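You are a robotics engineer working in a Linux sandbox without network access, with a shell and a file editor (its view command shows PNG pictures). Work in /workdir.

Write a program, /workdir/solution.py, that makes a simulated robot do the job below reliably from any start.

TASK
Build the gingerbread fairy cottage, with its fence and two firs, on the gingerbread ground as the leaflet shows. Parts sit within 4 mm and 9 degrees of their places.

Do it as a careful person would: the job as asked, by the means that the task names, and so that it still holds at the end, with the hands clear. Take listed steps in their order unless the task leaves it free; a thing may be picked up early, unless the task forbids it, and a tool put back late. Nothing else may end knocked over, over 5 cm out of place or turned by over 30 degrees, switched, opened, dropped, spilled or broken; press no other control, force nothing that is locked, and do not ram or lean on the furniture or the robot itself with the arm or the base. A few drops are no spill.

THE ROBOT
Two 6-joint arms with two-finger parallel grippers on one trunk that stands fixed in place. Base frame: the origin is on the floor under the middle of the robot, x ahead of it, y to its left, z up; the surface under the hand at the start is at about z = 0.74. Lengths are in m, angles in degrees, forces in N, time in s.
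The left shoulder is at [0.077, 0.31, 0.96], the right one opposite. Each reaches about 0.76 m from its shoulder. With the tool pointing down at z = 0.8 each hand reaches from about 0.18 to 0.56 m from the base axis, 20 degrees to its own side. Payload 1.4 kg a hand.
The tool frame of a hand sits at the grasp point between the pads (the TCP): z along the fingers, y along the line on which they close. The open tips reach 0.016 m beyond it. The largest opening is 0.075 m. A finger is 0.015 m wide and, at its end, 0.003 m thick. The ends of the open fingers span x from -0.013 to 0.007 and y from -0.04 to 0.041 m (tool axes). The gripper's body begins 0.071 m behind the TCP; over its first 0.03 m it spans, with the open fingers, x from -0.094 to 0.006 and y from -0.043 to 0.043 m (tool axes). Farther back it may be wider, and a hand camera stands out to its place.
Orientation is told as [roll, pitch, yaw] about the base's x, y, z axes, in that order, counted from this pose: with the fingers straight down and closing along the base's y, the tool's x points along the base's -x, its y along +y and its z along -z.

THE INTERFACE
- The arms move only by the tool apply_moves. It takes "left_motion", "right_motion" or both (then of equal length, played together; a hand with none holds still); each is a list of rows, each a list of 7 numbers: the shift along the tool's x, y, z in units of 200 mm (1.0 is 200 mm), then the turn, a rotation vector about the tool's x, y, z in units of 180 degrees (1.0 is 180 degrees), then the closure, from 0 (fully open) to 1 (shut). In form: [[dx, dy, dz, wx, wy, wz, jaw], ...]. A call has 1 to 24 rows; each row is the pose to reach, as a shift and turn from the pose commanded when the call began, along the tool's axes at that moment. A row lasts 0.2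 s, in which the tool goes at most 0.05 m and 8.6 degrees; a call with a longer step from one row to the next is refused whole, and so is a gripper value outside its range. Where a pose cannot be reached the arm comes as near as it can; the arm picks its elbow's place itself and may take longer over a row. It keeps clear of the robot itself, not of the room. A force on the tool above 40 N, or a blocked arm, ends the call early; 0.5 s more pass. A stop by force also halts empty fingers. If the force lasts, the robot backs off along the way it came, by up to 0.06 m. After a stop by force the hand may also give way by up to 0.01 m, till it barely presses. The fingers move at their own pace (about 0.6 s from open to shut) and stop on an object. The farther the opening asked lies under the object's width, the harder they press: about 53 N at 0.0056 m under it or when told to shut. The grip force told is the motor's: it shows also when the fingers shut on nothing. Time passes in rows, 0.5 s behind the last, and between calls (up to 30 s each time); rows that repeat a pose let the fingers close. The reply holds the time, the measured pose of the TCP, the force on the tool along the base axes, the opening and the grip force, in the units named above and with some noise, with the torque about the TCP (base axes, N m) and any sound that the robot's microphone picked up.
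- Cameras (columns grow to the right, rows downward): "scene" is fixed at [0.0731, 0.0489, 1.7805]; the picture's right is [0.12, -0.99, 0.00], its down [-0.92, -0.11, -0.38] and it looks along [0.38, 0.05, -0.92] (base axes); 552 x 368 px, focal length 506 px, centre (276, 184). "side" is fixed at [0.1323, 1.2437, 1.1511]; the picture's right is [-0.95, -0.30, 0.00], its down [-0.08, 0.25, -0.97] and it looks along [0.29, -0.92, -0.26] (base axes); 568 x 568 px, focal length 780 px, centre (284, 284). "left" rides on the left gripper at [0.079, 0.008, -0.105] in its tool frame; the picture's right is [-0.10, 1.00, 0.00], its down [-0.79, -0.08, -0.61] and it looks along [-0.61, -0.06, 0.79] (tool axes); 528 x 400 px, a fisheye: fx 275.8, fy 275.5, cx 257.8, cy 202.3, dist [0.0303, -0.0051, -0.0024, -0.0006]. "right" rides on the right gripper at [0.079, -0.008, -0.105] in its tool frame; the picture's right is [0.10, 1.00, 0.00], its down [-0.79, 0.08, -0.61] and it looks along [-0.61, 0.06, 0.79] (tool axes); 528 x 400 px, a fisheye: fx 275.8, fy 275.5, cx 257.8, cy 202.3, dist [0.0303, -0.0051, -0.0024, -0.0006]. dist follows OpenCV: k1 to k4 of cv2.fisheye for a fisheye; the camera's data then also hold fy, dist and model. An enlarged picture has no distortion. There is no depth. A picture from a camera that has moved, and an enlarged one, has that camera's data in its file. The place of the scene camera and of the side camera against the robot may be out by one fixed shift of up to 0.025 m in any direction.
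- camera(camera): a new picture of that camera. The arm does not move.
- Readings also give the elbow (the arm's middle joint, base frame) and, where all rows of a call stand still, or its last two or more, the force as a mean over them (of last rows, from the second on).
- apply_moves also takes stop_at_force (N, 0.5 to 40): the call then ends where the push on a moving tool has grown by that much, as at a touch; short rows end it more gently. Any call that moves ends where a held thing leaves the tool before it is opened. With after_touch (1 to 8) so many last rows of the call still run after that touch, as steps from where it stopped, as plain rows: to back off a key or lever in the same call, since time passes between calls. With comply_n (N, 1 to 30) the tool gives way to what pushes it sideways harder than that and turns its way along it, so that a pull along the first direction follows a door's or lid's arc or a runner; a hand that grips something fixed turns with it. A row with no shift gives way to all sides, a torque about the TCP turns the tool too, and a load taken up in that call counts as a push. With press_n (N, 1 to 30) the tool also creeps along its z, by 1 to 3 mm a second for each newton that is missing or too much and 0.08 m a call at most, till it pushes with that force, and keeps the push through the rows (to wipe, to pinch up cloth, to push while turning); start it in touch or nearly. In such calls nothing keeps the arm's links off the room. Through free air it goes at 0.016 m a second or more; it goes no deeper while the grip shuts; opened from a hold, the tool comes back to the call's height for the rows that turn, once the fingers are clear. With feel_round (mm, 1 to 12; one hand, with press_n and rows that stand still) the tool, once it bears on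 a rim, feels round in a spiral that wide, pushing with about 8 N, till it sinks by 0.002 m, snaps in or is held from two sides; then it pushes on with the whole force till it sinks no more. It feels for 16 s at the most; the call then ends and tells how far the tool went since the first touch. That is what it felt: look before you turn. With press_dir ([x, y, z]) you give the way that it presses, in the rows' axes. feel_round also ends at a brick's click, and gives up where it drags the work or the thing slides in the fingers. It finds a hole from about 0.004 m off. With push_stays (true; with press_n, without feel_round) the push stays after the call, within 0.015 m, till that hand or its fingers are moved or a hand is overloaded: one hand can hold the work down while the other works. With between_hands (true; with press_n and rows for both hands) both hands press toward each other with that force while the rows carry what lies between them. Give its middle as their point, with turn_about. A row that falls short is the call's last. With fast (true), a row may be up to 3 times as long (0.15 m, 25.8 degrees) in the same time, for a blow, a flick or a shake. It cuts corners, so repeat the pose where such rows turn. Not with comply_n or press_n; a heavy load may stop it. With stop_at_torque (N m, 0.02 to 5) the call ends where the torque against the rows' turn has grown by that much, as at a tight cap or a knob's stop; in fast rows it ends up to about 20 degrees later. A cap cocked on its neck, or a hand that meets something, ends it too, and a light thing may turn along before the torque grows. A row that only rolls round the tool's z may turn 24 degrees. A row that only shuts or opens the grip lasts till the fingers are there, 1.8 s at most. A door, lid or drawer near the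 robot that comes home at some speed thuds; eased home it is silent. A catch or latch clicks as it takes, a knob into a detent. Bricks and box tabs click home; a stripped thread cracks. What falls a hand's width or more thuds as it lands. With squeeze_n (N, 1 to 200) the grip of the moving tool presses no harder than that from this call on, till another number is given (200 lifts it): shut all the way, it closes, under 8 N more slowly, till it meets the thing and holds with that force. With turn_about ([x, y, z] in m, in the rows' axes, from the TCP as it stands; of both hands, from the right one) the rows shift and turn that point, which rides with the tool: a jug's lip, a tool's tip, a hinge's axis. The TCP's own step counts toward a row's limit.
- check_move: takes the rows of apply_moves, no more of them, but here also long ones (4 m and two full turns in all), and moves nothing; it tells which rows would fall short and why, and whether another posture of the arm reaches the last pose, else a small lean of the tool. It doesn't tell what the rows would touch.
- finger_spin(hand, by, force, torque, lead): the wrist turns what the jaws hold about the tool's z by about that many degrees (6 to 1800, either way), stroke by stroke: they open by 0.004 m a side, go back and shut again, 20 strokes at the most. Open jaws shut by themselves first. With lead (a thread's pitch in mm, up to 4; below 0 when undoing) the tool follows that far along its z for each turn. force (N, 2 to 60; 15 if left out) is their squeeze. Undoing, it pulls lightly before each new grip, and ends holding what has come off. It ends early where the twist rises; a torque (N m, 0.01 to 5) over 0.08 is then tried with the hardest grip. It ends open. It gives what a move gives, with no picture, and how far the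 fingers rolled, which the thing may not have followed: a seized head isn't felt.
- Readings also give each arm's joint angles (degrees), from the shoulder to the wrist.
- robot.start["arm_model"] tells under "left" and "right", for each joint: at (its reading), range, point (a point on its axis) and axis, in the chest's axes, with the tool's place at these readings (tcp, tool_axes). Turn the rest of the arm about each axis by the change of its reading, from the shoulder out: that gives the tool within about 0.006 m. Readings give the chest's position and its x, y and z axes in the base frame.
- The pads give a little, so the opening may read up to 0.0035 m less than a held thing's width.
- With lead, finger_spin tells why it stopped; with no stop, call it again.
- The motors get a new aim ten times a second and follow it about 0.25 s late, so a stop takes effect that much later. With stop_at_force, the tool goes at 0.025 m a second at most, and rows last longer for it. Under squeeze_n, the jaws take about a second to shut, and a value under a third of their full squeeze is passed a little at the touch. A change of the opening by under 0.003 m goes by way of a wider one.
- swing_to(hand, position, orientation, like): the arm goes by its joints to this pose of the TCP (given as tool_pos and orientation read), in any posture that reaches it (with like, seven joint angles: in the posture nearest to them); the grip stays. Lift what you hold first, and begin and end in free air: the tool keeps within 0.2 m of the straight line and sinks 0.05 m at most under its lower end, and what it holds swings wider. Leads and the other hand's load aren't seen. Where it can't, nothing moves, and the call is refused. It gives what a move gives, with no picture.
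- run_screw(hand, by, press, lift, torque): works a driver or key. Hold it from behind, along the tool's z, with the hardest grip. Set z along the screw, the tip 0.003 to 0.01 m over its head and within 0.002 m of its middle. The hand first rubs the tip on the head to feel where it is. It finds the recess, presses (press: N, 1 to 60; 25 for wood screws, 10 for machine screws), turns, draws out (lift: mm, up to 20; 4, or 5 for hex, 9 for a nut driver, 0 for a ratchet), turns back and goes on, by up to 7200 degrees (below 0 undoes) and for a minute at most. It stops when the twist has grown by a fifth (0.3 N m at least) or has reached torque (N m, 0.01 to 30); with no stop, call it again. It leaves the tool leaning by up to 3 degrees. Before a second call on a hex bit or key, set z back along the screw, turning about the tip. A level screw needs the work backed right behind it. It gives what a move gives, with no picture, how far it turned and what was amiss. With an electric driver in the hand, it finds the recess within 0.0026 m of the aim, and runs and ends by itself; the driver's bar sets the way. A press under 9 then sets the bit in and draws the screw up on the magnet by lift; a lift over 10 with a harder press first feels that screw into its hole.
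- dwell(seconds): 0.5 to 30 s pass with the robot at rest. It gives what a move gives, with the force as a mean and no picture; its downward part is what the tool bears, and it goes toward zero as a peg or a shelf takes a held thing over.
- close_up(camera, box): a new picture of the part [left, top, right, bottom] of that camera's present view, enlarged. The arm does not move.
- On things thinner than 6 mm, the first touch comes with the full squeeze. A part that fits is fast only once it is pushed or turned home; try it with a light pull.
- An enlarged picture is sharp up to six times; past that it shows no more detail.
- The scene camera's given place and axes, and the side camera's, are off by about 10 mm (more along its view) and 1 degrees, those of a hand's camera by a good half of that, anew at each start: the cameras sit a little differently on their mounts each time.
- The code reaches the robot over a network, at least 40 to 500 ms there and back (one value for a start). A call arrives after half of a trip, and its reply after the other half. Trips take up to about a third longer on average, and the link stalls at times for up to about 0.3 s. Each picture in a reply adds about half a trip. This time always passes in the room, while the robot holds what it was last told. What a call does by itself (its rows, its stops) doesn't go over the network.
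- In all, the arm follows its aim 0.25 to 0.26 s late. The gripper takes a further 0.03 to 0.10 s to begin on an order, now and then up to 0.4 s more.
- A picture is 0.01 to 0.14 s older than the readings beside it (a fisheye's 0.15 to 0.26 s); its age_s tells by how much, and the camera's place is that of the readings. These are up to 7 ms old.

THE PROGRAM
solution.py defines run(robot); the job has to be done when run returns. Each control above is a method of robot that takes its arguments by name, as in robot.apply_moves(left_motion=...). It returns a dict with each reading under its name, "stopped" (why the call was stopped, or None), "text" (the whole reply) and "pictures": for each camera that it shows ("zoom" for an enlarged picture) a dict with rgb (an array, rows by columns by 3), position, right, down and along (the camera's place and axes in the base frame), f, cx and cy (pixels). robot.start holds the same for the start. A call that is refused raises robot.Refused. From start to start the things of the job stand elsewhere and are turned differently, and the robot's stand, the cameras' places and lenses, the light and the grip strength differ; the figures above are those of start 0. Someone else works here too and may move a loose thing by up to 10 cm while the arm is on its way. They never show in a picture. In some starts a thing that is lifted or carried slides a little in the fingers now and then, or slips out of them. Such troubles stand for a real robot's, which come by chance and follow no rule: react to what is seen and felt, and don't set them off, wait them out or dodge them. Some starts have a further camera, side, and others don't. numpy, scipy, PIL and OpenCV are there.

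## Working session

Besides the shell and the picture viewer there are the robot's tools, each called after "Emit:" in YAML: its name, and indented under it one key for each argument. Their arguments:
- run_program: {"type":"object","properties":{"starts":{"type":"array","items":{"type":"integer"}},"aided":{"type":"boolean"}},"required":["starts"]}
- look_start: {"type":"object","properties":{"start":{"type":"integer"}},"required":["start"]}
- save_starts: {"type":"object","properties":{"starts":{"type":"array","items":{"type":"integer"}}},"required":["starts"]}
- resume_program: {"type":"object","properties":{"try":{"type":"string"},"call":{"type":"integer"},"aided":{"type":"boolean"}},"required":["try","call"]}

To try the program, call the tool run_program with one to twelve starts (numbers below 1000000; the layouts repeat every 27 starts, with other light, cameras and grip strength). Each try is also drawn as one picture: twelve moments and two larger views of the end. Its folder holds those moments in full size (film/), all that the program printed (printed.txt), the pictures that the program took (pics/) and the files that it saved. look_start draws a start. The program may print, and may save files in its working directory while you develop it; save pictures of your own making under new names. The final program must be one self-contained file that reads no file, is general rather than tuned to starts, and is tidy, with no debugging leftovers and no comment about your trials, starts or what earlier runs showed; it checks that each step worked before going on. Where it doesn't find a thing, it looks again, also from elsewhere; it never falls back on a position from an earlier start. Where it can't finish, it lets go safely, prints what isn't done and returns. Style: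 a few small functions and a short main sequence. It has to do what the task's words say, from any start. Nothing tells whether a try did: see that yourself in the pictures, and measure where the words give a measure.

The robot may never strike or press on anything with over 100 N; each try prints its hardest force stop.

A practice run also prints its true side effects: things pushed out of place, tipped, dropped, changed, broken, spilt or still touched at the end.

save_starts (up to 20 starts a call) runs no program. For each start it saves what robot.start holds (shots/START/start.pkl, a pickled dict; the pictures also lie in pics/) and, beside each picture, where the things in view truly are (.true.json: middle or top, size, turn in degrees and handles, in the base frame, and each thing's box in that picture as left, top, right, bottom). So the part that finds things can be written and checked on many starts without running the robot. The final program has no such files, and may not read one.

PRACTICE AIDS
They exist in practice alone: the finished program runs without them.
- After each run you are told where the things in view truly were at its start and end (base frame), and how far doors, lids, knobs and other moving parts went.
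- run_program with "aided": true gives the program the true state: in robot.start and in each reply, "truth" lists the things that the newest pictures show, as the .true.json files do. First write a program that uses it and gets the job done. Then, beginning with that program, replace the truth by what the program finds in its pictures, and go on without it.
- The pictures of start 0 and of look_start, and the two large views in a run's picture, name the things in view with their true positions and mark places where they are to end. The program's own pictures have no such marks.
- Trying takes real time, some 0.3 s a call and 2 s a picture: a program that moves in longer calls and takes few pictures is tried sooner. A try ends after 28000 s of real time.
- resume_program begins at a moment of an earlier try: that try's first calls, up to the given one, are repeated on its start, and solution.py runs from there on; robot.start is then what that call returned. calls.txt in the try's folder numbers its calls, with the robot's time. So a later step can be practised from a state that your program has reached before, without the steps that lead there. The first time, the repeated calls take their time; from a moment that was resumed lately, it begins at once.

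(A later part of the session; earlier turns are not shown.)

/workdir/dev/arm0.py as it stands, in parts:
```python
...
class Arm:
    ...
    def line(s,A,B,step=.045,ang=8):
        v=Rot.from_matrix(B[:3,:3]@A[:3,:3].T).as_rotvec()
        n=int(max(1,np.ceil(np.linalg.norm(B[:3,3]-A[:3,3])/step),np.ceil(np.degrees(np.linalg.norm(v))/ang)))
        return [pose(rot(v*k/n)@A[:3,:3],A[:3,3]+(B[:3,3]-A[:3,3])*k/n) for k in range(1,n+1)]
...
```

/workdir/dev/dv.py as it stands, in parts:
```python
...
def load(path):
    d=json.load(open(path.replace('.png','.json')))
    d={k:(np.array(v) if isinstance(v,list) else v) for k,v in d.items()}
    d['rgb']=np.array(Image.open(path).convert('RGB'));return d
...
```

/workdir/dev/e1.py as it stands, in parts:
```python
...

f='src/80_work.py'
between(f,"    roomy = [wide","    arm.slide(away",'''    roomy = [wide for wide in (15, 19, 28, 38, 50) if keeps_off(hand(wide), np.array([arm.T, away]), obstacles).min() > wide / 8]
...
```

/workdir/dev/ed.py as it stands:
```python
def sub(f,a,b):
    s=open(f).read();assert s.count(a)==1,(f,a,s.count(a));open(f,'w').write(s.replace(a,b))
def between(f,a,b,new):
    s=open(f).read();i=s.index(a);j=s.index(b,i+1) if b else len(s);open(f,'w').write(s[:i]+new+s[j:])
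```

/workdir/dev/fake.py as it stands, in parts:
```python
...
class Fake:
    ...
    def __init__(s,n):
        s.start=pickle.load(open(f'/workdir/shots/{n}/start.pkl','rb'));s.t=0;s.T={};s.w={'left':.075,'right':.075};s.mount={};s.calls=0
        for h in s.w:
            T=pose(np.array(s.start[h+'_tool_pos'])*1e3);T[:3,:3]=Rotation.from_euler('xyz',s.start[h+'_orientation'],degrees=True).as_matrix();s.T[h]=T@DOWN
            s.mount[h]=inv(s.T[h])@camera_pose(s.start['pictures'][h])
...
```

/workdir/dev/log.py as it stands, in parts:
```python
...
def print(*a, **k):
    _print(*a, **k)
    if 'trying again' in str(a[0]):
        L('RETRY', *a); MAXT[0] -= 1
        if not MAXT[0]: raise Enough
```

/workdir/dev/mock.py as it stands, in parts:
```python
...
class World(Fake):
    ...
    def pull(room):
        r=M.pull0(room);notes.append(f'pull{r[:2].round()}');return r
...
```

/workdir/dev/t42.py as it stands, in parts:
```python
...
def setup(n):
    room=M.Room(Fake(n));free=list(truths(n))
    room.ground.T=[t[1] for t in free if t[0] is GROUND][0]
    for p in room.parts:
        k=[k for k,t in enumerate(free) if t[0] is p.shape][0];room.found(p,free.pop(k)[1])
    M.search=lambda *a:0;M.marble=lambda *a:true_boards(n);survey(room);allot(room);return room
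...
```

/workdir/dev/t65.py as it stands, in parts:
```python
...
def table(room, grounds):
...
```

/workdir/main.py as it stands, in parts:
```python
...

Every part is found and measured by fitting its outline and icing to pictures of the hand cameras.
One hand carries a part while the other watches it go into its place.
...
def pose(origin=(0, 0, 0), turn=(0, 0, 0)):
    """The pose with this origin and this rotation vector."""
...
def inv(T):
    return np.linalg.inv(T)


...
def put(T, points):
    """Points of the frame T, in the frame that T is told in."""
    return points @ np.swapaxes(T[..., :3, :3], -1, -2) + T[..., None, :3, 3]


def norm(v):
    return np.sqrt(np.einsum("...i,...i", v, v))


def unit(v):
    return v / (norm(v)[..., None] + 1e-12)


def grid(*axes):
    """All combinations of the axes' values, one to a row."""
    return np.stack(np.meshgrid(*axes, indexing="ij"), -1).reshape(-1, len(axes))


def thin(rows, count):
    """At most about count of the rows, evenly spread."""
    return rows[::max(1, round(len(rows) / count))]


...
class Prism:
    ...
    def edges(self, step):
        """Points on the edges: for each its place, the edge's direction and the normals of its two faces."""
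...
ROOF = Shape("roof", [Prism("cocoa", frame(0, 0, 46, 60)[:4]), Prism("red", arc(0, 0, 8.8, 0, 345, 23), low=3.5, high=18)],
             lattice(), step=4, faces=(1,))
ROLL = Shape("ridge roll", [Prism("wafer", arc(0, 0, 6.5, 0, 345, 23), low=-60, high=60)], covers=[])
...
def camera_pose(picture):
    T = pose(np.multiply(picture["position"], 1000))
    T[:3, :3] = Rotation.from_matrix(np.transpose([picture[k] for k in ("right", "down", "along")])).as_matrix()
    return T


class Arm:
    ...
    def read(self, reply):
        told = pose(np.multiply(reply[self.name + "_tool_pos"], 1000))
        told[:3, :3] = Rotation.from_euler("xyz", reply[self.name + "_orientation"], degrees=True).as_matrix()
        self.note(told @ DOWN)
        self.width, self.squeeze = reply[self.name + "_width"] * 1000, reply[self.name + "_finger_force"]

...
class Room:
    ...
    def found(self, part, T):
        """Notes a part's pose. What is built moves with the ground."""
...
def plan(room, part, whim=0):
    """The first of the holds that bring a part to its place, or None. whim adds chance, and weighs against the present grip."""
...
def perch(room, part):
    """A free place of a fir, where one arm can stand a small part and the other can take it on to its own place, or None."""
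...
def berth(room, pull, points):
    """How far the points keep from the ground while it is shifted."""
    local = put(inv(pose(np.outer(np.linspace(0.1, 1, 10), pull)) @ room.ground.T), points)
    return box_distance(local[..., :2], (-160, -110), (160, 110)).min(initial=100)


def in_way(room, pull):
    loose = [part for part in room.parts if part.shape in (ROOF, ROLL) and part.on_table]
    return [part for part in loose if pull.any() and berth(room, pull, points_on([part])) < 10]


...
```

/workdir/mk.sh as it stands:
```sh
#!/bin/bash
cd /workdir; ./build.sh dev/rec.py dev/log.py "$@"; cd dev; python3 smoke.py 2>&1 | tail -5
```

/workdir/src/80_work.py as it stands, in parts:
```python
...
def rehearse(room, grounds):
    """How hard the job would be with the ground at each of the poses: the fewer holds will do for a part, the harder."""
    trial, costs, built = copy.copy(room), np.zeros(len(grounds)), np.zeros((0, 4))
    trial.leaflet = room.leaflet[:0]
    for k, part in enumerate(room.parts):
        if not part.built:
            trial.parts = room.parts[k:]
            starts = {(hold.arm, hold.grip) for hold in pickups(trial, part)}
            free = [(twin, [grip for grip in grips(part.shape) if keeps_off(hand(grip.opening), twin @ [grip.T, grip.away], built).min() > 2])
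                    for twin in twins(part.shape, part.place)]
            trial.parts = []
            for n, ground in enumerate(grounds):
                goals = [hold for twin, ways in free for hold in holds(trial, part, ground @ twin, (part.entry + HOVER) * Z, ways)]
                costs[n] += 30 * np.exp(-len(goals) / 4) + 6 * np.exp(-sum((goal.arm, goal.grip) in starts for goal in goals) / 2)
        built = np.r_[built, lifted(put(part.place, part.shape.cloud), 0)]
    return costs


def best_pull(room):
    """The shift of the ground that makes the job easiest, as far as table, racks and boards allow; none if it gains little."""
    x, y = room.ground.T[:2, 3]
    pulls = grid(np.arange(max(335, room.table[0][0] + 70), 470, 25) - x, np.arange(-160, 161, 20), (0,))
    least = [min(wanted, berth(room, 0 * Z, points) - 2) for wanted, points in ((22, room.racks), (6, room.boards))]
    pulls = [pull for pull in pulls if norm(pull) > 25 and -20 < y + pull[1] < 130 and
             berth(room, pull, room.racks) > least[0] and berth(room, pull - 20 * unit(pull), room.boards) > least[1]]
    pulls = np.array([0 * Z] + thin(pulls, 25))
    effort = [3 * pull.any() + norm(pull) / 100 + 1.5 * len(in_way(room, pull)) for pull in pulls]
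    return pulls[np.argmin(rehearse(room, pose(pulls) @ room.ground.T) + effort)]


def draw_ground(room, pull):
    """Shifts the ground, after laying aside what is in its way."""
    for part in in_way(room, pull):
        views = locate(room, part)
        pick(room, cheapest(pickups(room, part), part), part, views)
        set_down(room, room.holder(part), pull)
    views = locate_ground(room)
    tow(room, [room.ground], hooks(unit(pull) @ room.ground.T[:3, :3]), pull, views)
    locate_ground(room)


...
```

```bash
cd /workdir && python3 - <<'EOF'
exec(open('dev/ed.py').read())
import inspect
print(open('dev/ed.py').read())
EOF
cat > dev/t66.py <<'EOF'
from t42 import *
exec(open('t65.py').read().split("n=int")[0].split("from t42 import *")[1])
n=int(sys.argv[1]);room=setup(n)
x,y=room.ground.T[:2,3]
P=np.array([(a-x,b-y,0) for a in eval(sys.argv[2]) for b in eval(sys.argv[3])])
T=table(room,pose(P)@room.ground.T)
for p,t in zip(P,T): print(p[:2]+(x,y),f'racks {berth(room,p,room.racks):.0f} boards {berth(room,p-20*unit(p),room.boards):.0f}',[q.shape.name for q in in_way(room,p)],' '.join(f'{a:3d}/{b:<3d}' for a,b in t))
EOF
cd dev; timeout 500 python3 t66.py 2 "(360,375,394)" "(72,112,152,192)"; python3 - <<'EOF'
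import json
for t in json.load(open('/workdir/shots/2/pics/000_scene.true.json'))['things']: print(t['name'],t.get('centre'),t.get('size'),t.get('yaw'))
EOF
```

```text
def sub(f,a,b):
    s=open(f).read();assert s.count(a)==1,(f,a,s.count(a));open(f,'w').write(s.replace(a,b))
def between(f,a,b,new):
    s=open(f).read();i=s.index(a);j=s.index(b,i+1) if b else len(s);open(f,'w').write(s[:i]+new+s[j:])

[360.  72.] racks 47 boards 61 ['ridge roll'] 136/5   132/3    18/13   30/11   56/13   33/1     0/0   398/93  990/25   46/7    39/6    14/0    19/0  
[360. 112.] racks 43 boards 98 [] 141/5   126/3    16/13   26/11   47/3    33/1     6/3   396/95  1100/20   48/5    34/6    18/0    14/0  
[360. 152.] racks 39 boards 100 [] 138/5   122/3    18/15   18/11   43/0    33/1     6/3   382/93  1190/19   47/4    38/10   16/0    17/0  
[360. 192.] racks 27 boards 77 [] 134/6   124/3    26/23   18/13   43/0    33/1     6/3   370/91  1226/13   47/3    44/12   16/0    17/0  
[375.  72.] racks 47 boards 61 ['ridge roll'] 132/5   128/3    14/11   30/11   60/14   33/1     0/0   430/105 964/19   58/11   50/11   14/0    24/0  
[375. 112.] racks 43 boards 97 [] 134/5   120/3    16/13   22/11   52/4    33/1     0/0   426/105 1046/20   62/11   44/11   22/0    20/0  
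[375. 152.] racks 39 boards 100 [] 132/5   118/3    18/15   18/11   48/0    33/1     0/0   412/101 1122/17   57/6    44/13   18/0    21/0  
[375. 192.] racks 27 boards 78 [] 134/6   116/3    26/23   18/13   48/0    33/1     4/2   396/98  1172/13   53/3    55/16   18/0    21/0  
[394.  72.] racks 47 boards 61 ['ridge roll'] 123/5   116/3    10/7    28/11   62/14   33/1     0/0   442/109 946/19   62/11   56/15   25/0    28/0  
[394. 112.] racks 44 boards 97 [] 126/5   106/3    14/11   22/11   52/4    33/1     0/0   442/111 1022/16   62/7    52/15   28/0    24/0  
[394. 152.] racks 40 boards 100 [] 126/5   110/3    18/15   16/11   48/0    33/1     0/0   432/109 1072/13   60/5    54/16   26/0    25/0  
[394. 192.] racks 25 boards 80 [] 126/6   110/3    24/21   20/15   48/0    33/1     0/0   400/100 1128/9    56/2    58/14   22/0    28/0  
gingerbread ground [0.537, 0.172, 0.751] [0.32, 0.22, 0.022] -176.0
doorway gable [0.605, 0.404, 0.811] [0.156, 0.007, 0.13] -95.0
window gable [0.655, 0.4, 0.811] [0.156, 0.007, 0.13] -95.0
cottage door [0.486, -0.133, 0.775] [0.03, 0.007, 0.058] -82.0
cottage fence [0.5, -0.229, 0.771] [0.09, 0.007, 0.05] -82.0
cottage wall [0.501, 0.412, 0.776] [0.116, 0.007, 0.06] -95.0
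forked fir half [0.537, -0.135, 0.788] [0.072, 0.007, 0.084] -82.0
pointed fir half [0.586, -0.128, 0.792] [0.072, 0.007, 0.092] -82.0
cottage wall [0.551, 0.408, 0.776] [0.116, 0.007, 0.06] -95.0
forked fir half [0.552, -0.238, 0.788] [0.072, 0.007, 0.084] -82.0
pointed fir half [0.602, -0.231, 0.792] [0.072, 0.007, 0.092] -82.0
cottage roof [0.437, 0.607, 0.76] [0.092, 0.12, 0.025] -98.0
cottage roof [0.376, 0.447, 0.76] [0.092, 0.12, 0.025] -15.0
wafer ridge roll [0.604, -0.014, 0.746] [0.013, 0.12, 0.013] -81.0
moss brownie [0.438, -0.38, 0.758] [0.05, 0.085, 0.02] -90.0
green brownie box right front ear [0.395, -0.591, 0.741] None None
```

```bash
cd /workdir/dev && cat > t67.py <<'EOF'
from t42 import *
import cv2
tiles=[]
for n in (0,2,3,6,9,8):
    st=pickle.load(open(f'/workdir/shots/{n}/start.pkl','rb'));p=st['pictures']['scene'];C=camera_pose(p)
    xs=np.arange(800,50,-2.);ys=np.arange(700,-500,-2.)
    P=np.array([[(x,y,740) for y in ys] for x in xs]).reshape(-1,3);l=put(inv(C),P)
    u=(l[:,0]/l[:,2]*p['f']+p['cx']).reshape(len(xs),-1).astype('f4');v=(l[:,1]/l[:,2]*p['f']+p['cy']).reshape(len(xs),-1).astype('f4')
    im=cv2.remap(p['rgb'],u,v,cv2.INTER_LINEAR)[:,:,::-1].copy()
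    room=setup(n);x0=room.table[0][0]
    for x in (200,300,400): cv2.line(im,(0,int((800-x)/2)),(600,int((800-x)/2)),(255,255,255),1);cv2.putText(im,str(x),(0,int((800-x)/2)),0,.4,(255,255,255))
    cv2.line(im,(0,int((800-x0)/2)),(600,int((800-x0)/2)),(0,0,255),1);cv2.putText(im,str(n),(5,20),0,.7,(0,255,255),2)
    tiles.append(im)
cv2.imwrite('/workdir/v/edges.png',np.vstack([np.hstack(tiles[:3]),np.hstack(tiles[3:])]))
EOF
timeout 500 python3 t67.py
```

```text
(no output)
```

View /workdir/v/edges.png

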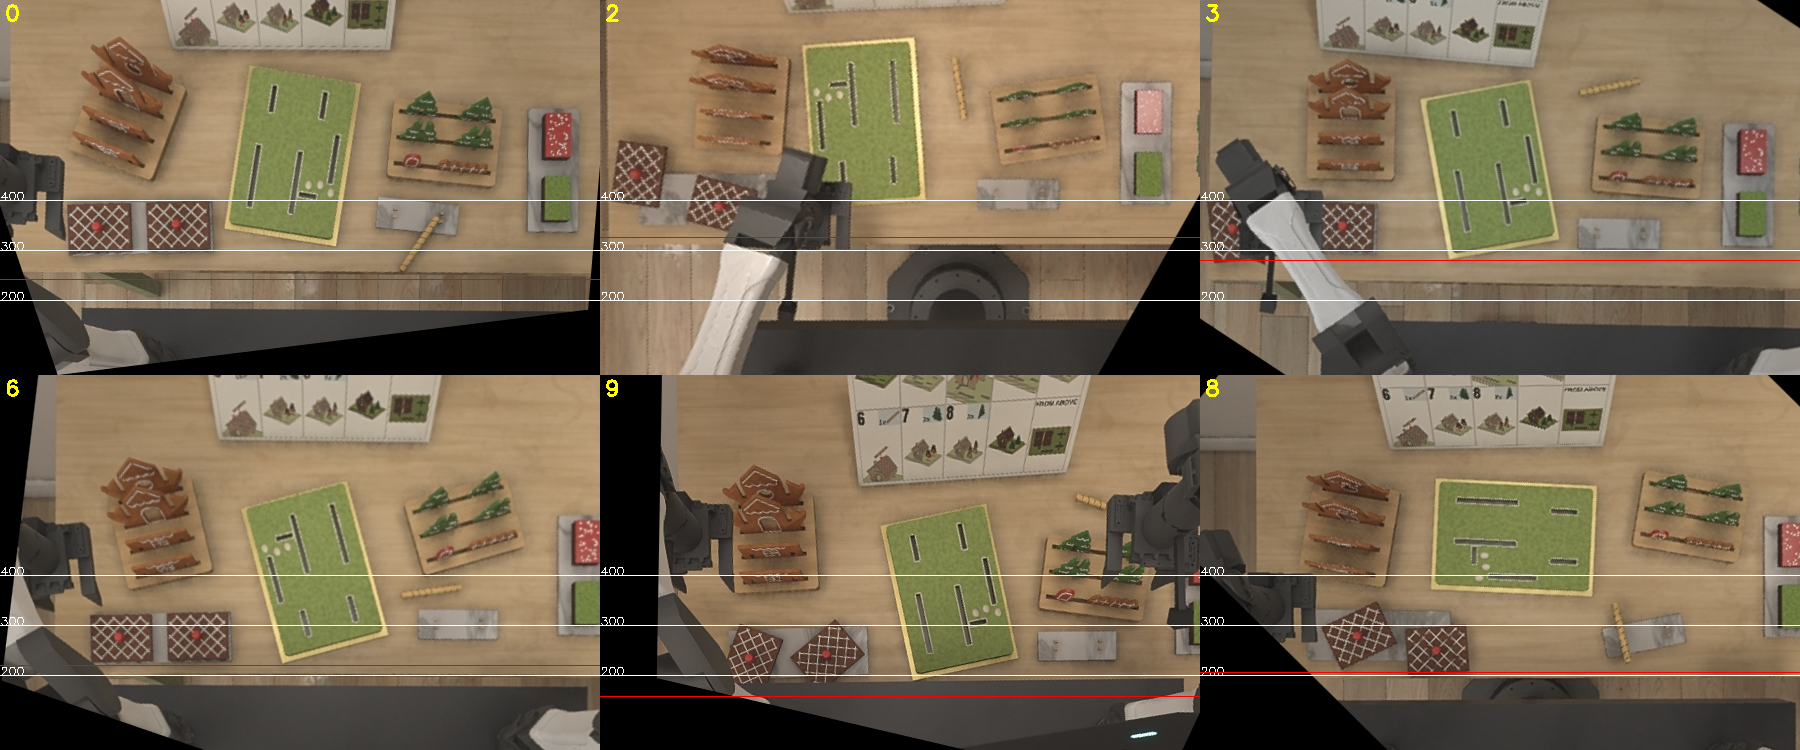

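```bash
cd /workdir && python3 - <<'EOF'
exec(open('dev/ed.py').read())
f='src/80_work.py'
sub(f,"costs[n] += 30 * np.exp(-len(goals) / 4) + 6","costs[n] += 50 * (not goals) + 20 * np.exp(-len(goals) / 4) + 6")
between(f,'def best_pull(room):','def draw_ground(','''def doable(room, pull):
    """Whether each plate can be brought to its place, once the ground is shifted."""
    trial = copy.copy(room)
    trial.ground, *trial.parts = map(copy.copy, (room.ground, *room.parts))
    trial.found(trial.ground, pose(pull) @ room.ground.T)
    for part in trial.parts:
        if not part.built and part.shape not in (ROOF, ROLL) and not plan(trial, part) and perch(trial, part) is None:
            return False
        part.T, part.built = trial.ground.T @ part.place, True
    return True


def best_pull(room):
    """The shift of the ground that makes the job easiest, as far as table, racks and boards allow; none if it gains little."""
    x, y = room.ground.T[:2, 3]
    brink = room.boards[:, 0].min(initial=room.table[0][0] + 35) + 35  # any nearer, and the ground might tip off the table
    pulls = grid(np.arange(max(335, brink), 470, 25) - x, np.arange(-160, 161, 20), (0,))
    least = [min(wanted, berth(room, 0 * Z, points) - 2) for wanted, points in ((22, room.racks), (6, room.boards))]
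    pulls = [pull for pull in pulls if norm(pull) > 25 and -20 < y + pull[1] < 160 and
             berth(room, pull, room.racks) > least[0] and berth(room, pull - 20 * unit(pull), room.boards) > least[1]]
    pulls = np.array([0 * Z] + thin(pulls, 30))
    effort = [3 * pull.any() + norm(pull) / 100 + 1.5 * len(in_way(room, pull)) + max(brink + 60 - x - pull[0], 0) / 5 for pull in pulls]
    best = pulls[np.argsort(rehearse(room, pose(pulls) @ room.ground.T) + effort)[:5]]
    return next((pull for pull in best if doable(room, pull)), best[0])


''')
EOF
./mk.sh && cd dev && (timeout 560 python3 t42.py 2 0 > /tmp/a2.txt 2>&1 & timeout 560 python3 t42.py 6 9 > /tmp/a6.txt 2>&1; wait; cat /tmp/a2.txt /tmp/a6.txt)
```

```text
end t=45 calls=17 cpu=3 built=0 
2 79s G[537. 172.] yaw -176 to[359. 112.] [] door:L31(1) wind:L31(2) wall:L7(7) wall:L7(7) fenc:R7(8) door:NONE perch roof:L18(4) roof:L18(1) ridg:R13(4) fork:R38(1) fork:R38(1) poin:R38L7R38(22) poin:R38L7R38(21)
    door at [ 486. -133.  775.] S[R30x5 R7x46] G[L7x33]
    pointed fir half at [ 586. -128.  792.] S[R38x3] G[L38x4 L7x10 R38x2]
    pointed fir half at [ 602. -231.  792.] S[R38x3] G[L38x4 L7x5 R38x4]
0 50s G[470.  77.] yaw -9 to[335.  57.] [] door:L31(2) wind:L31(1) wall:L7(7) wall:L7(6) fenc:R7(5) door:R7(8) roof:L18(3) roof:L18(2) ridg:L13(3) fork:R38(1) fork:R38(1) poin:NONE perch poin:R38(2)
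    pointed fir half at [ 540. -271.  792.] S[R38x5 R7x55] G[L38x6 L7x10]
6 116s G[402.  57.] yaw -165 to[360.  77.] [] door:L31(1) wind:L31(1) wall:L7(7) wall:L7(7) fenc:R7(6) door:L7(8) roof:L18(5) roof:L18(1) ridg:R13(3) fork:R38(1) fork:R38(1) poin:R38L7R38(25) poin:R38(2)
    pointed fir half at [ 527. -176.  792.] S[R38x5 R7x54] G[L38x4 L7x3 R38x1]
9 42s G[359. -22.] yaw 11 to[359. -22.] [] door:L31(1) wind:L31(1) wall:L7(7) wall:L7(6) fenc:R7(5) door:R7(7) roof:L18(4) roof:L18(2) ridg:R13(2) fork:R38(1) fork:R38(1) poin:R7(9) poin:R38(2)
```

Emit:
run_program:
  starts: [27,29,30,31,35,37,40,34]
  aided: true

```text
start 27: the program ran to its end; ended at 1389 s after 588 calls; force stops 0; side effects: none; picture: runs/029_start27/film.png
truly, at the start (base frame, m): gingerbread ground middle [0.47, 0.077, 0.751], turned -9.0 degrees; doorway gable middle [0.563, 0.382, 0.811], turned -111.0 degrees; window gable middle [0.61, 0.365, 0.811], turned -111.0 degrees; cottage door middle [0.451, -0.148, 0.775], turned -95.0 degrees; cottage fence middle [0.442, -0.245, 0.771], turned -95.0 degrees; cottage wall middle [0.465, 0.419, 0.776], turned -111.0 degrees; forked fir half middle [0.5, -0.163, 0.788], turned -95.0 degrees; pointed fir half middle [0.55, -0.168, 0.792], turned -95.0 degrees; cottage wall middle [0.512, 0.402, 0.776], turned -111.0 degrees; forked fir half middle [0.49, -0.267, 0.788], turned -95.0 degrees; pointed fir half middle [0.54, -0.271, 0.792], turned -95.0 degrees; cottage roof middle [0.326, 0.446, 0.76], turned 2.0 degrees; cottage roof middle [0.331, 0.296, 0.76], turned 2.0 degrees; wafer ridge roll middle [0.301, -0.168, 0.752], turned 88.0 degrees; moss brownie middle [0.388, -0.43, 0.758], turned -90.0 degrees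; marble roof board middle [0.329, 0.371, 0.744], turned -88.0 degrees
truly, at the end (base frame, m): gingerbread ground middle [0.367, 0.061, 0.751], turned -11.0 degrees; doorway gable middle [0.312, 0.056, 0.815], turned 169.0 degrees; window gable middle [0.324, 0.135, 0.815], turned 170.0 degrees; cottage door middle [0.28, 0.013, 0.777], turned -96.0 degrees; cottage fence middle [0.353, -0.018, 0.775], turned 169.0 degrees; cottage wall middle [0.359, 0.088, 0.792], turned 81.0 degrees; forked fir half middle [0.5, -0.163, 0.788], turned -95.0 degrees; pointed fir half middle [0.55, -0.168, 0.792], turned -95.0 degrees; cottage wall middle [0.276, 0.103, 0.792], turned 82.0 degrees; forked fir half middle [0.49, -0.267, 0.788], turned -95.0 degrees; pointed fir half middle [0.54, -0.271, 0.792], turned -95.0 degrees; cottage roof middle [0.326, 0.446, 0.76], turned 2.0 degrees; cottage roof middle [0.331, 0.296, 0.76], turned 2.0 degrees; wafer ridge roll middle [0.301, -0.168, 0.752], turned 88.0 degrees; moss brownie middle [0.388, -0.43, 0.758], turned -90.0 degrees; marble roof board middle [0.329, 0.371, 0.744], turned -88.0 degrees
the ground is no longer where it was; trying again
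the right arm was stopped: right hand out of reach, approached as far as the arm can; trying again
the right arm is at the end of its reach; trying again
the door is no longer where it was; trying again
the door does not go in; trying again
the left arm was stopped: stopped in row 3 (right hand): the held thing left the tool; the commanded pose is now the measured one; trying again
Stopped because the door could not be put in. Not built in: door, roof, roof, ridge roll, forked fir half, forked fir half, pointed fir half, pointed fir half
end t=1389 calls=588 cpu=455 built=5 door[ 2. -0.  0.]t0 wind[-1. -1.  0.]t0 door[ -0. -23.  -2.]t90 fenc[ 1. -0.  0.]t0 wall[ 1. -0.  0.]t0 wall[-1. -1.  0.]t0

start 29: the program ran to its end; ended at 621 s after 229 calls; force stops 0; side effects: hut ground on the floor; hut front is still touched; picture: runs/029_start29/film.png
truly, at the start (base frame, m): gingerbread ground middle [0.537, 0.172, 0.751], turned -176.0 degrees; doorway gable middle [0.605, 0.404, 0.811], turned -95.0 degrees; window gable middle [0.655, 0.399, 0.811], turned -95.0 degrees; cottage door middle [0.486, -0.133, 0.775], turned -82.0 degrees; cottage fence middle [0.5, -0.229, 0.771], turned -82.0 degrees; cottage wall middle [0.501, 0.412, 0.776], turned -95.0 degrees; forked fir half middle [0.537, -0.136, 0.788], turned -82.0 degrees; pointed fir half middle [0.586, -0.128, 0.792], turned -82.0 degrees; cottage wall middle [0.551, 0.408, 0.776], turned -95.0 degrees; forked fir half middle [0.552, -0.239, 0.788], turned -82.0 degrees; pointed fir half middle [0.601, -0.231, 0.792], turned -82.0 degrees; cottage roof middle [0.437, 0.607, 0.76], turned -98.0 degrees; cottage roof middle [0.376, 0.447, 0.76], turned -15.0 degrees; wafer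 ridge roll middle [0.604, -0.014, 0.746], turned -81.0 degrees; marble roof board middle [0.388, 0.47, 0.744], turned -90.0 degrees; moss brownie middle [0.438, -0.38, 0.758], turned -90.0 degrees
truly, at the end (base frame, m): gingerbread ground middle [-0.01, 0.401, 0.011], turned -26.0 degrees; doorway gable middle [0.282, 0.097, 0.838], turned -175.0 degrees; window gable middle [0.655, 0.399, 0.811], turned -95.0 degrees; cottage door middle [0.486, -0.133, 0.775], turned -82.0 degrees; cottage fence middle [0.5, -0.229, 0.771], turned -82.0 degrees; cottage wall middle [0.501, 0.412, 0.776], turned -95.0 degrees; forked fir half middle [0.537, -0.136, 0.788], turned -82.0 degrees; pointed fir half middle [0.586, -0.128, 0.792], turned -82.0 degrees; cottage wall middle [0.551, 0.408, 0.776], turned -95.0 degrees; forked fir half middle [0.552, -0.239, 0.788], turned -82.0 degrees; pointed fir half middle [0.601, -0.231, 0.792], turned -82.0 degrees; cottage roof middle [0.437, 0.607, 0.76], turned -98.0 degrees; cottage roof middle [0.376, 0.447, 0.76], turned -15.0 degrees; wafer ridge roll middle [0.604, -0.014, 0.746], turned -81.0 degrees; marble wafer board middle [0.398, -0.13, 0.748], turned -90.0 degrees; marble roof board middle [0.388, 0.47, 0.744], turned -90.0 degrees
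truly, parts that move: green brownie box right front ear turns from 90 (shut) to 0 (open) degrees: -0 at the start, -0 to -0 on the way, -0 at the end
the ground is no longer where it was; trying again
the ground is not to be found; trying again
the ground is not to be found; trying again
the ground is not to be found; trying again
the doorway gable cannot be made out over its place; trying again
the ground is not to be found; trying again
the ground is not to be found; trying again
the ground is not to be found; trying again
the ground is not to be found; trying again
end t=620 calls=229 cpu=347 built=0

start 30: the program ran to its end; ended at 1151 s after 496 calls; force stops 0; side effects: hut back is still touched; picture: runs/029_start30/film.png
truly, at the start (base frame, m): gingerbread ground middle [0.47, 0.125, 0.751], turned 11.0 degrees; doorway gable middle [0.568, 0.396, 0.811], turned -90.0 degrees; window gable middle [0.618, 0.396, 0.811], turned -90.0 degrees; cottage door middle [0.451, -0.117, 0.775], turned -94.0 degrees; cottage fence middle [0.445, -0.214, 0.771], turned -94.0 degrees; cottage wall middle [0.463, 0.396, 0.776], turned -90.0 degrees; forked fir half middle [0.501, -0.13, 0.788], turned -94.0 degrees; pointed fir half middle [0.55, -0.134, 0.792], turned -94.0 degrees; cottage wall middle [0.513, 0.396, 0.776], turned -90.0 degrees; forked fir half middle [0.493, -0.234, 0.788], turned -94.0 degrees; pointed fir half middle [0.543, -0.238, 0.792], turned -94.0 degrees; cottage roof middle [0.342, 0.62, 0.76], turned -82.0 degrees; cottage roof middle [0.35, 0.408, 0.76], turned -1.0 degrees; wafer ridge roll middle [0.635, -0.107, 0.746], turned 12.0 degrees; moss brownie middle [0.388, -0.38, 0.758], turned -90.0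 degrees; green brownie box right front ear middle [0.345, -0.591, 0.741], turned to -0.0 degrees (shut 90.0, open 0.0)
truly, at the end (base frame, m): gingerbread ground middle [0.375, 0.083, 0.751], turned 11.0 degrees; doorway gable middle [0.324, 0.058, 0.815], turned 12.0 degrees; window gable middle [0.303, 0.142, 0.845], turned -168.0 degrees; cottage door middle [0.452, -0.117, 0.775], turned -94.0 degrees; cottage fence middle [0.442, -0.217, 0.771], turned -94.0 degrees; cottage wall middle [0.463, 0.396, 0.776], turned -90.0 degrees; forked fir half middle [0.501, -0.13, 0.788], turned -94.0 degrees; pointed fir half middle [0.551, -0.134, 0.792], turned -94.0 degrees; cottage wall middle [0.513, 0.396, 0.776], turned -90.0 degrees; forked fir half middle [0.493, -0.234, 0.788], turned -94.0 degrees; pointed fir half middle [0.543, -0.238, 0.792], turned -94.0 degrees; cottage roof middle [0.342, 0.62, 0.76], turned -82.0 degrees; cottage roof middle [0.35, 0.408, 0.76], turned -1.0 degrees; wafer ridge roll middle [0.635, -0.107, 0.746], turned 12.0 degrees; marble wafer board middle [0.348, -0.13, 0.748], turned -90.0 degrees; fir drying rack middle [0.497, -0.182, 0.749], turned -94.0 degrees
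truly, parts that move: green brownie box right front ear turns from 90 (shut) to 0 (open) degrees: -0 at the start, -0 to -0 on the way, -0 at the end; green brownie box inner wall turns from 90 (shut) to 0 (open) degrees: -0 at the start, -0 to -0 on the way, -0 at the end; green brownie box front wall turns from 90 (shut) to 0 (open) degrees: -0 at the start, -0 to -0 on the way, -0 at the end
the fingers missed the doorway gable; trying again
the doorway gable does not go in; trying again
the doorway gable does not go in; trying again
the right arm is at the end of its reach; trying again
something is in the way of the fingers at the doorway gable; trying again
something is in the way of the fingers at the doorway gable; trying again
the fingers missed the doorway gable; trying again
the doorway gable does not go in; trying again
the window gable does not go in; trying again
end t=1151 calls=496 cpu=275 built=1 door[0. 0. 0.]t0 wind[-4.  7. 30.]t7

start 31: the program ran to its end; ended at 1994 s after 781 calls; force stops 0; side effects: hut ridge broken; picture: runs/029_start31/film.png
truly, at the start (base frame, m): gingerbread ground middle [0.522, 0.049, 0.751], turned -90.0 degrees; doorway gable middle [0.659, 0.393, 0.811], turned -84.0 degrees; window gable middle [0.709, 0.398, 0.811], turned -84.0 degrees; cottage door middle [0.503, -0.226, 0.775], turned -79.0 degrees; cottage fence middle [0.521, -0.321, 0.771], turned -79.0 degrees; cottage wall middle [0.555, 0.383, 0.776], turned -84.0 degrees; forked fir half middle [0.554, -0.226, 0.788], turned -79.0 degrees; pointed fir half middle [0.603, -0.217, 0.792], turned -79.0 degrees; cottage wall middle [0.605, 0.388, 0.776], turned -84.0 degrees; forked fir half middle [0.573, -0.329, 0.788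], turned -79.0 degrees; pointed fir half middle [0.623, -0.319, 0.792], turned -79.0 degrees; cottage roof middle [0.382, 0.487, 0.76], turned 64.0 degrees; cottage roof middle [0.388, 0.295, 0.76], turned 0.0 degrees; wafer ridge roll middle [0.354, -0.015, 0.746], turned 0.0 degrees; marble roof board middle [0.388, 0.37, 0.744], turned -90.0 degrees; moss brownie middle [0.438, -0.48, 0.758], turned -90.0 degrees
truly, at the end (base frame, m): gingerbread ground middle [0.422, 0.059, 0.751], turned -89.0 degrees; doorway gable middle [0.407, 0.114, 0.815], turned -89.0 degrees; window gable middle [0.49, 0.115, 0.815], turned -90.0 degrees; cottage door middle [0.381, 0.135, 0.779], turned 0.0 degrees; cottage fence middle [0.343, 0.058, 0.775], turned 91.0 degrees; cottage wall middle [0.448, 0.072, 0.792], turned -180.0 degrees; forked fir half middle [0.553, -0.227, 0.788], turned -79.0 degrees; pointed fir half middle [0.602, -0.217, 0.792], turned -79.0 degrees; cottage wall middle [0.448, 0.156, 0.792], turned -180.0 degrees; forked fir half middle [0.573, -0.329, 0.788], turned -79.0 degrees; pointed fir half middle [0.622, -0.319, 0.792], turned -79.0 degrees; cottage roof middle [0.453, 0.072, 0.855], turned -89.0 degrees; cottage roof middle [0.452, 0.157, 0.855], turned -90.0 degrees; wafer ridge roll middle [0.457, 0.116, 0.885], turned -90.0 degrees; marble roof board middle [0.388, 0.37, 0.744], turned -90.0 degrees; gable drying rack middle [0.545, 0.383, 0.749], turned -84.0 degrees
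the fingers missed the ridge roll; trying again
the ridge roll is no longer where it was; trying again
the fingers missed the ridge roll; trying again
the fingers missed the ridge roll; trying again
the ridge roll slipped out of the left hand; trying again
the fingers missed the ridge roll; trying again
the ridge roll slipped out of the left hand; trying again
the fingers missed the ridge roll; trying again
the fingers missed the ridge roll; trying again
end t=1993 calls=781 cpu=381 built=8 door[-0.  1.  0.]t0 wind[0. 4. 0.]t3 door[-1.  1.  0.]t0 fenc[-0.  1.  0.]t0 wall[1. 1. 0.]t0 wall[-0.  3.  0.]t0 roof[2. 6. 1.]t45 roof[-2.  7.  1.]t45 ridg[-1. 11. -2.]t147

start 35: the program ran to its end; ended at 1275 s after 603 calls; force stops 0; side effects: hut ridge broken; picture: runs/029_start35/film.png
truly, at the start (base frame, m): gingerbread ground middle [0.476, 0.065, 0.751], turned -93.0 degrees; doorway gable middle [0.515, 0.381, 0.811], turned -100.0 degrees; window gable middle [0.564, 0.373, 0.811], turned -100.0 degrees; cottage door middle [0.476, -0.213, 0.775], turned -100.0 degrees; cottage fence middle [0.46, -0.308, 0.771], turned -100.0 degrees; cottage wall middle [0.412, 0.399, 0.776], turned -100.0 degrees; forked fir half middle [0.524, -0.231, 0.788], turned -100.0 degrees; pointed fir half middle [0.573, -0.239, 0.792], turned -100.0 degrees; cottage wall middle [0.461, 0.391, 0.776], turned -100.0 degrees; forked fir half middle [0.506, -0.333, 0.788], turned -100.0 degrees; pointed fir half middle [0.555, -0.342, 0.792], turned -100.0 degrees; cottage roof middle [0.284, 0.369, 0.76], turned -155.0 degrees; cottage roof middle [0.255, 0.217, 0.76], turned -176.0 degrees; wafer ridge roll middle [0.289, -0.143, 0.761], turned -78.0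 degrees; moss brownie middle [0.338, -0.48, 0.758], turned -90.0 degrees; marble roof board middle [0.284, 0.331, 0.744], turned -91.0 degrees
truly, at the end (base frame, m): gingerbread ground middle [0.476, 0.065, 0.751], turned -93.0 degrees; doorway gable middle [0.464, 0.12, 0.815], turned -93.0 degrees; window gable middle [0.544, 0.116, 0.815], turned -93.0 degrees; cottage door middle [0.439, 0.143, 0.779], turned 178.0 degrees; cottage fence middle [0.396, 0.069, 0.775], turned -93.0 degrees; cottage wall middle [0.501, 0.076, 0.792], turned 177.0 degrees; forked fir half middle [0.523, -0.231, 0.788], turned -100.0 degrees; pointed fir half middle [0.573, -0.239, 0.792], turned -100.0 degrees; cottage wall middle [0.505, 0.159, 0.792], turned 177.0 degrees; forked fir half middle [0.506, -0.333, 0.788], turned -100.0 degrees; pointed fir half middle [0.555, -0.342, 0.792], turned -100.0 degrees; cottage roof middle [0.507, 0.161, 0.855], turned 87.0 degrees; cottage roof middle [0.504, 0.076, 0.855], turned 87.0 degrees; wafer ridge roll middle [0.288, -0.13, 0.752], turned 100.0 degrees; marble wafer board middle [0.281, -0.19, 0.748], turned -78.0 degrees; fir drying rack middle [0.515, -0.282, 0.749], turned -100.0 degrees
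the fingers missed the ridge roll; trying again
the fingers missed the ridge roll; trying again
the fingers missed the ridge roll; trying again
the fingers missed the ridge roll; trying again
the fingers missed the ridge roll; trying again
the fingers missed the ridge roll; trying again
the fingers missed the ridge roll; trying again
the ridge roll has moved; trying again
the fingers missed the ridge roll; trying again
end t=1274 calls=603 cpu=293 built=8 door[1. 0. 0.]t0 wind[1. 0. 0.]t0 door[ 0. -0.  0.]t0 fenc[ 0. -0.  0.]t0 wall[ 2. -1.  0.]t0 wall[ 1. -1.  0.]t0 roof[-2.  1.  1.]t45 roof[2. 2. 1.]t45

start 37: the program ran to its end; ended at 314 s after 137 calls; force stops 0; side effects: none; picture: runs/029_start37/film.png
truly, at the start (base frame, m): gingerbread ground middle [0.518, 0.013, 0.751], turned -88.0 degrees; doorway gable middle [0.555, 0.296, 0.811], turned -93.0 degrees; window gable middle [0.605, 0.293, 0.811], turned -93.0 degrees; cottage door middle [0.44, -0.235, 0.775], turned -89.0 degrees; cottage fence middle [0.441, -0.332, 0.771], turned -89.0 degrees; cottage wall middle [0.451, 0.301, 0.776], turned -93.0 degrees; forked fir half middle [0.49, -0.244, 0.788], turned -89.0 degrees; pointed fir half middle [0.54, -0.243, 0.792], turned -89.0 degrees; cottage wall middle [0.501, 0.298, 0.776], turned -93.0 degrees; forked fir half middle [0.491, -0.348, 0.788], turned -89.0 degrees; pointed fir half middle [0.541, -0.347, 0.792], turned -89.0 degrees; cottage roof middle [0.35, 0.423, 0.76], turned -5.0 degrees; cottage roof middle [0.337, 0.273, 0.76], turned -5.0 degrees; wafer ridge roll middle [0.627, -0.235, 0.746], turned -33.0 degrees; moss brownie middle [0.388, -0.53, 0.758], turned -90.0 degrees; marble roof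 board middle [0.344, 0.348, 0.744], turned -95.0 degrees
truly, at the end (base frame, m): gingerbread ground middle [0.518, 0.013, 0.751], turned -88.0 degrees; doorway gable middle [0.555, 0.296, 0.811], turned -93.0 degrees; window gable middle [0.605, 0.293, 0.811], turned -93.0 degrees; cottage door middle [0.44, -0.235, 0.775], turned -89.0 degrees; cottage fence middle [0.441, -0.332, 0.771], turned -89.0 degrees; cottage wall middle [0.451, 0.301, 0.776], turned -93.0 degrees; forked fir half middle [0.49, -0.244, 0.788], turned -89.0 degrees; pointed fir half middle [0.54, -0.243, 0.792], turned -89.0 degrees; cottage wall middle [0.501, 0.298, 0.776], turned -93.0 degrees; forked fir half middle [0.491, -0.348, 0.788], turned -89.0 degrees; pointed fir half middle [0.541, -0.347, 0.792], turned -89.0 degrees; cottage roof middle [0.35, 0.423, 0.76], turned -5.0 degrees; cottage roof middle [0.337, 0.273, 0.76], turned -5.0 degrees; wafer ridge roll middle [0.627, -0.235, 0.746], turned -33.0 degrees; moss brownie middle [0.388, -0.53, 0.758], turned -90.0 degrees; marble roof board middle [0.344, 0.348, 0.744], turned -95.0 degrees
truly, parts that move: green brownie box right front ear turns from 90 (shut) to 0 (open) degrees: -0 at the start, -0 to -0 on the way, -0 at the end
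Stopped because not to be found: forked fir half, forked fir half, pointed fir half. Not built in: doorway gable, window gable, wall, wall, fence, door, roof, roof, ridge roll, forked fir half, forked fir half, pointed fir half, pointed fir half
end t=314 calls=137 cpu=99 built=0

start 40: the program ran to its end; ended at 1433 s after 642 calls; force stops 0; side effects: none; picture: runs/029_start40/film.png
truly, at the start (base frame, m): gingerbread ground middle [0.514, 0.094, 0.751], turned -90.0 degrees; doorway gable middle [0.567, 0.422, 0.811], turned -87.0 degrees; window gable middle [0.617, 0.425, 0.811], turned -87.0 degrees; cottage door middle [0.452, -0.169, 0.775], turned -78.0 degrees; cottage fence middle [0.472, -0.264, 0.771], turned -78.0 degrees; cottage wall middle [0.463, 0.417, 0.776], turned -87.0 degrees; forked fir half middle [0.503, -0.168, 0.788], turned -78.0 degrees; pointed fir half middle [0.552, -0.158, 0.792], turned -78.0 degrees; cottage wall middle [0.513, 0.419, 0.776], turned -87.0 degrees; forked fir half middle [0.524, -0.27, 0.788], turned -78.0 degrees; pointed fir half middle [0.573, -0.26, 0.792], turned -78.0 degrees; cottage roof middle [0.338, 0.515, 0.76], turned 1.0 degrees; cottage roof middle [0.346, 0.344, 0.76], turned 6.0 degrees; wafer ridge roll middle [0.306, 0.001, 0.746], turned -151.0 degrees; moss brownie middle [0.388, -0.43, 0.758], turned -90.0 degrees; marble roof board middle [0.339, 0.419, 0.744], turned -84.0 degrees
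truly, at the end (base frame, m): gingerbread ground middle [0.39, 0.062, 0.751], turned -91.0 degrees; doorway gable middle [0.376, 0.117, 0.815], turned -91.0 degrees; window gable middle [0.456, 0.116, 0.815], turned -91.0 degrees; cottage door middle [0.35, 0.138, 0.779], turned -1.0 degrees; cottage fence middle [0.31, 0.063, 0.775], turned 89.0 degrees; cottage wall middle [0.416, 0.075, 0.792], turned 179.0 degrees; forked fir half middle [0.441, -0.033, 0.792], turned -90.0 degrees; pointed fir half middle [0.441, -0.033, 0.808], turned -1.0 degrees; cottage wall middle [0.417, 0.158, 0.792], turned 179.0 degrees; forked fir half middle [0.344, -0.035, 0.792], turned -90.0 degrees; pointed fir half middle [0.344, -0.035, 0.808], turned -1.0 degrees; cottage roof middle [0.416, 0.075, 0.855], turned -91.0 degrees; cottage roof middle [0.417, 0.159, 0.855], turned -91.0 degrees; wafer ridge roll middle [0.417, 0.117, 0.886], turned 89.0 degrees; moss brownie middle [0.388, -0.43, 0.758], turned -90.0 degrees; marble roof board middle [0.339, 0.419, 0.744], turned -84.0 degrees
truly, parts that move: green brownie box right front ear turns from 90 (shut) to 0 (open) degrees: -0 at the start, -0 to -0 on the way, -0 at the end
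the fingers missed the ridge roll; trying again
the fingers missed the ridge roll; trying again
end t=1433 calls=642 cpu=297 built=13 door[0. 0. 0.]t0 wind[-0.  0.  0.]t0 door[ 1. -0.  0.]t0 fenc[ 0. -0.  0.]t0 wall[0. 1. 0.]t0 fork[-1.  1.  0.]t0 poin[-1.  1.  0.]t0 wall[-0.  0.  0.]t0 fork[-0.  1.  0.]t0 poin[-0.  1.  0.]t0 roof[1. 1. 1.]t45 roof[-2.  0.  1.]t45 ridg[-0.  1. -1.]t17

start 34: the program ran to its end; ended at 728 s after 295 calls; force stops 0; side effects: hut front is still touched; picture: runs/029_start34/film.png
truly, at the start (base frame, m): gingerbread ground middle [0.495, 0.099, 0.751], turned -95.0 degrees; doorway gable middle [0.568, 0.428, 0.811], turned -88.0 degrees; window gable middle [0.617, 0.429, 0.811], turned -88.0 degrees; cottage door middle [0.458, -0.128, 0.775], turned -90.0 degrees; cottage fence middle [0.458, -0.225, 0.771], turned -90.0 degrees; cottage wall middle [0.463, 0.424, 0.776], turned -88.0 degrees; forked fir half middle [0.508, -0.138, 0.788], turned -90.0 degrees; pointed fir half middle [0.558, -0.138, 0.792], turned -90.0 degrees; cottage wall middle [0.513, 0.426, 0.776], turned -88.0 degrees; forked fir half middle [0.508, -0.242, 0.788], turned -90.0 degrees; pointed fir half middle [0.558, -0.242, 0.792], turned -90.0 degrees; cottage roof middle [0.328, 0.52, 0.76], turned 133.0 degrees; cottage roof middle [0.344, 0.354, 0.76], turned 4.0 degrees; wafer ridge roll middle [0.648, -0.346, 0.746], turned 123.0 degrees; marble roof board middle [0.338, 0.428, 0.744], turned -86.0 degrees; moss brownie middle [0.388, -0.43, 0.758], turned -90.0 degrees
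truly, at the end (base frame, m): gingerbread ground middle [0.495, 0.099, 0.751], turned -95.0 degrees; doorway gable middle [0.504, 0.038, 0.836], turned -95.0 degrees; window gable middle [0.618, 0.429, 0.811], turned -88.0 degrees; cottage door middle [0.458, -0.128, 0.775], turned -90.0 degrees; cottage fence middle [0.458, -0.225, 0.771], turned -90.0 degrees; cottage wall middle [0.463, 0.424, 0.776], turned -88.0 degrees; forked fir half middle [0.508, -0.138, 0.788], turned -90.0 degrees; pointed fir half middle [0.558, -0.138, 0.792], turned -90.0 degrees; cottage wall middle [0.513, 0.426, 0.776], turned -88.0 degrees; forked fir half middle [0.508, -0.242, 0.788], turned -90.0 degrees; pointed fir half middle [0.558, -0.242, 0.792], turned -90.0 degrees; cottage roof middle [0.328, 0.52, 0.76], turned 133.0 degrees; cottage roof middle [0.344, 0.354, 0.76], turned 4.0 degrees; wafer ridge roll middle [0.648, -0.346, 0.746], turned 123.0 degrees; fir drying rack middle [0.508, -0.19, 0.749], turned -90.0 degrees; marble wafer board middle [0.348, -0.18, 0.748], turned -90.0 degrees
something is in the way of the fingers at the ground; trying again
something is in the way of the fingers at the ground; trying again
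something is in the way of the fingers at the ground; trying again
something is in the way of the fingers at the ground; trying again
the doorway gable does not go in; trying again
the doorway gable does not go in; trying again
the doorway gable cannot be made out over its place; trying again
the doorway gable cannot be made out over its place; trying again
the hands find no place to meet; trying again
end t=728 calls=295 cpu=632 built=0
```

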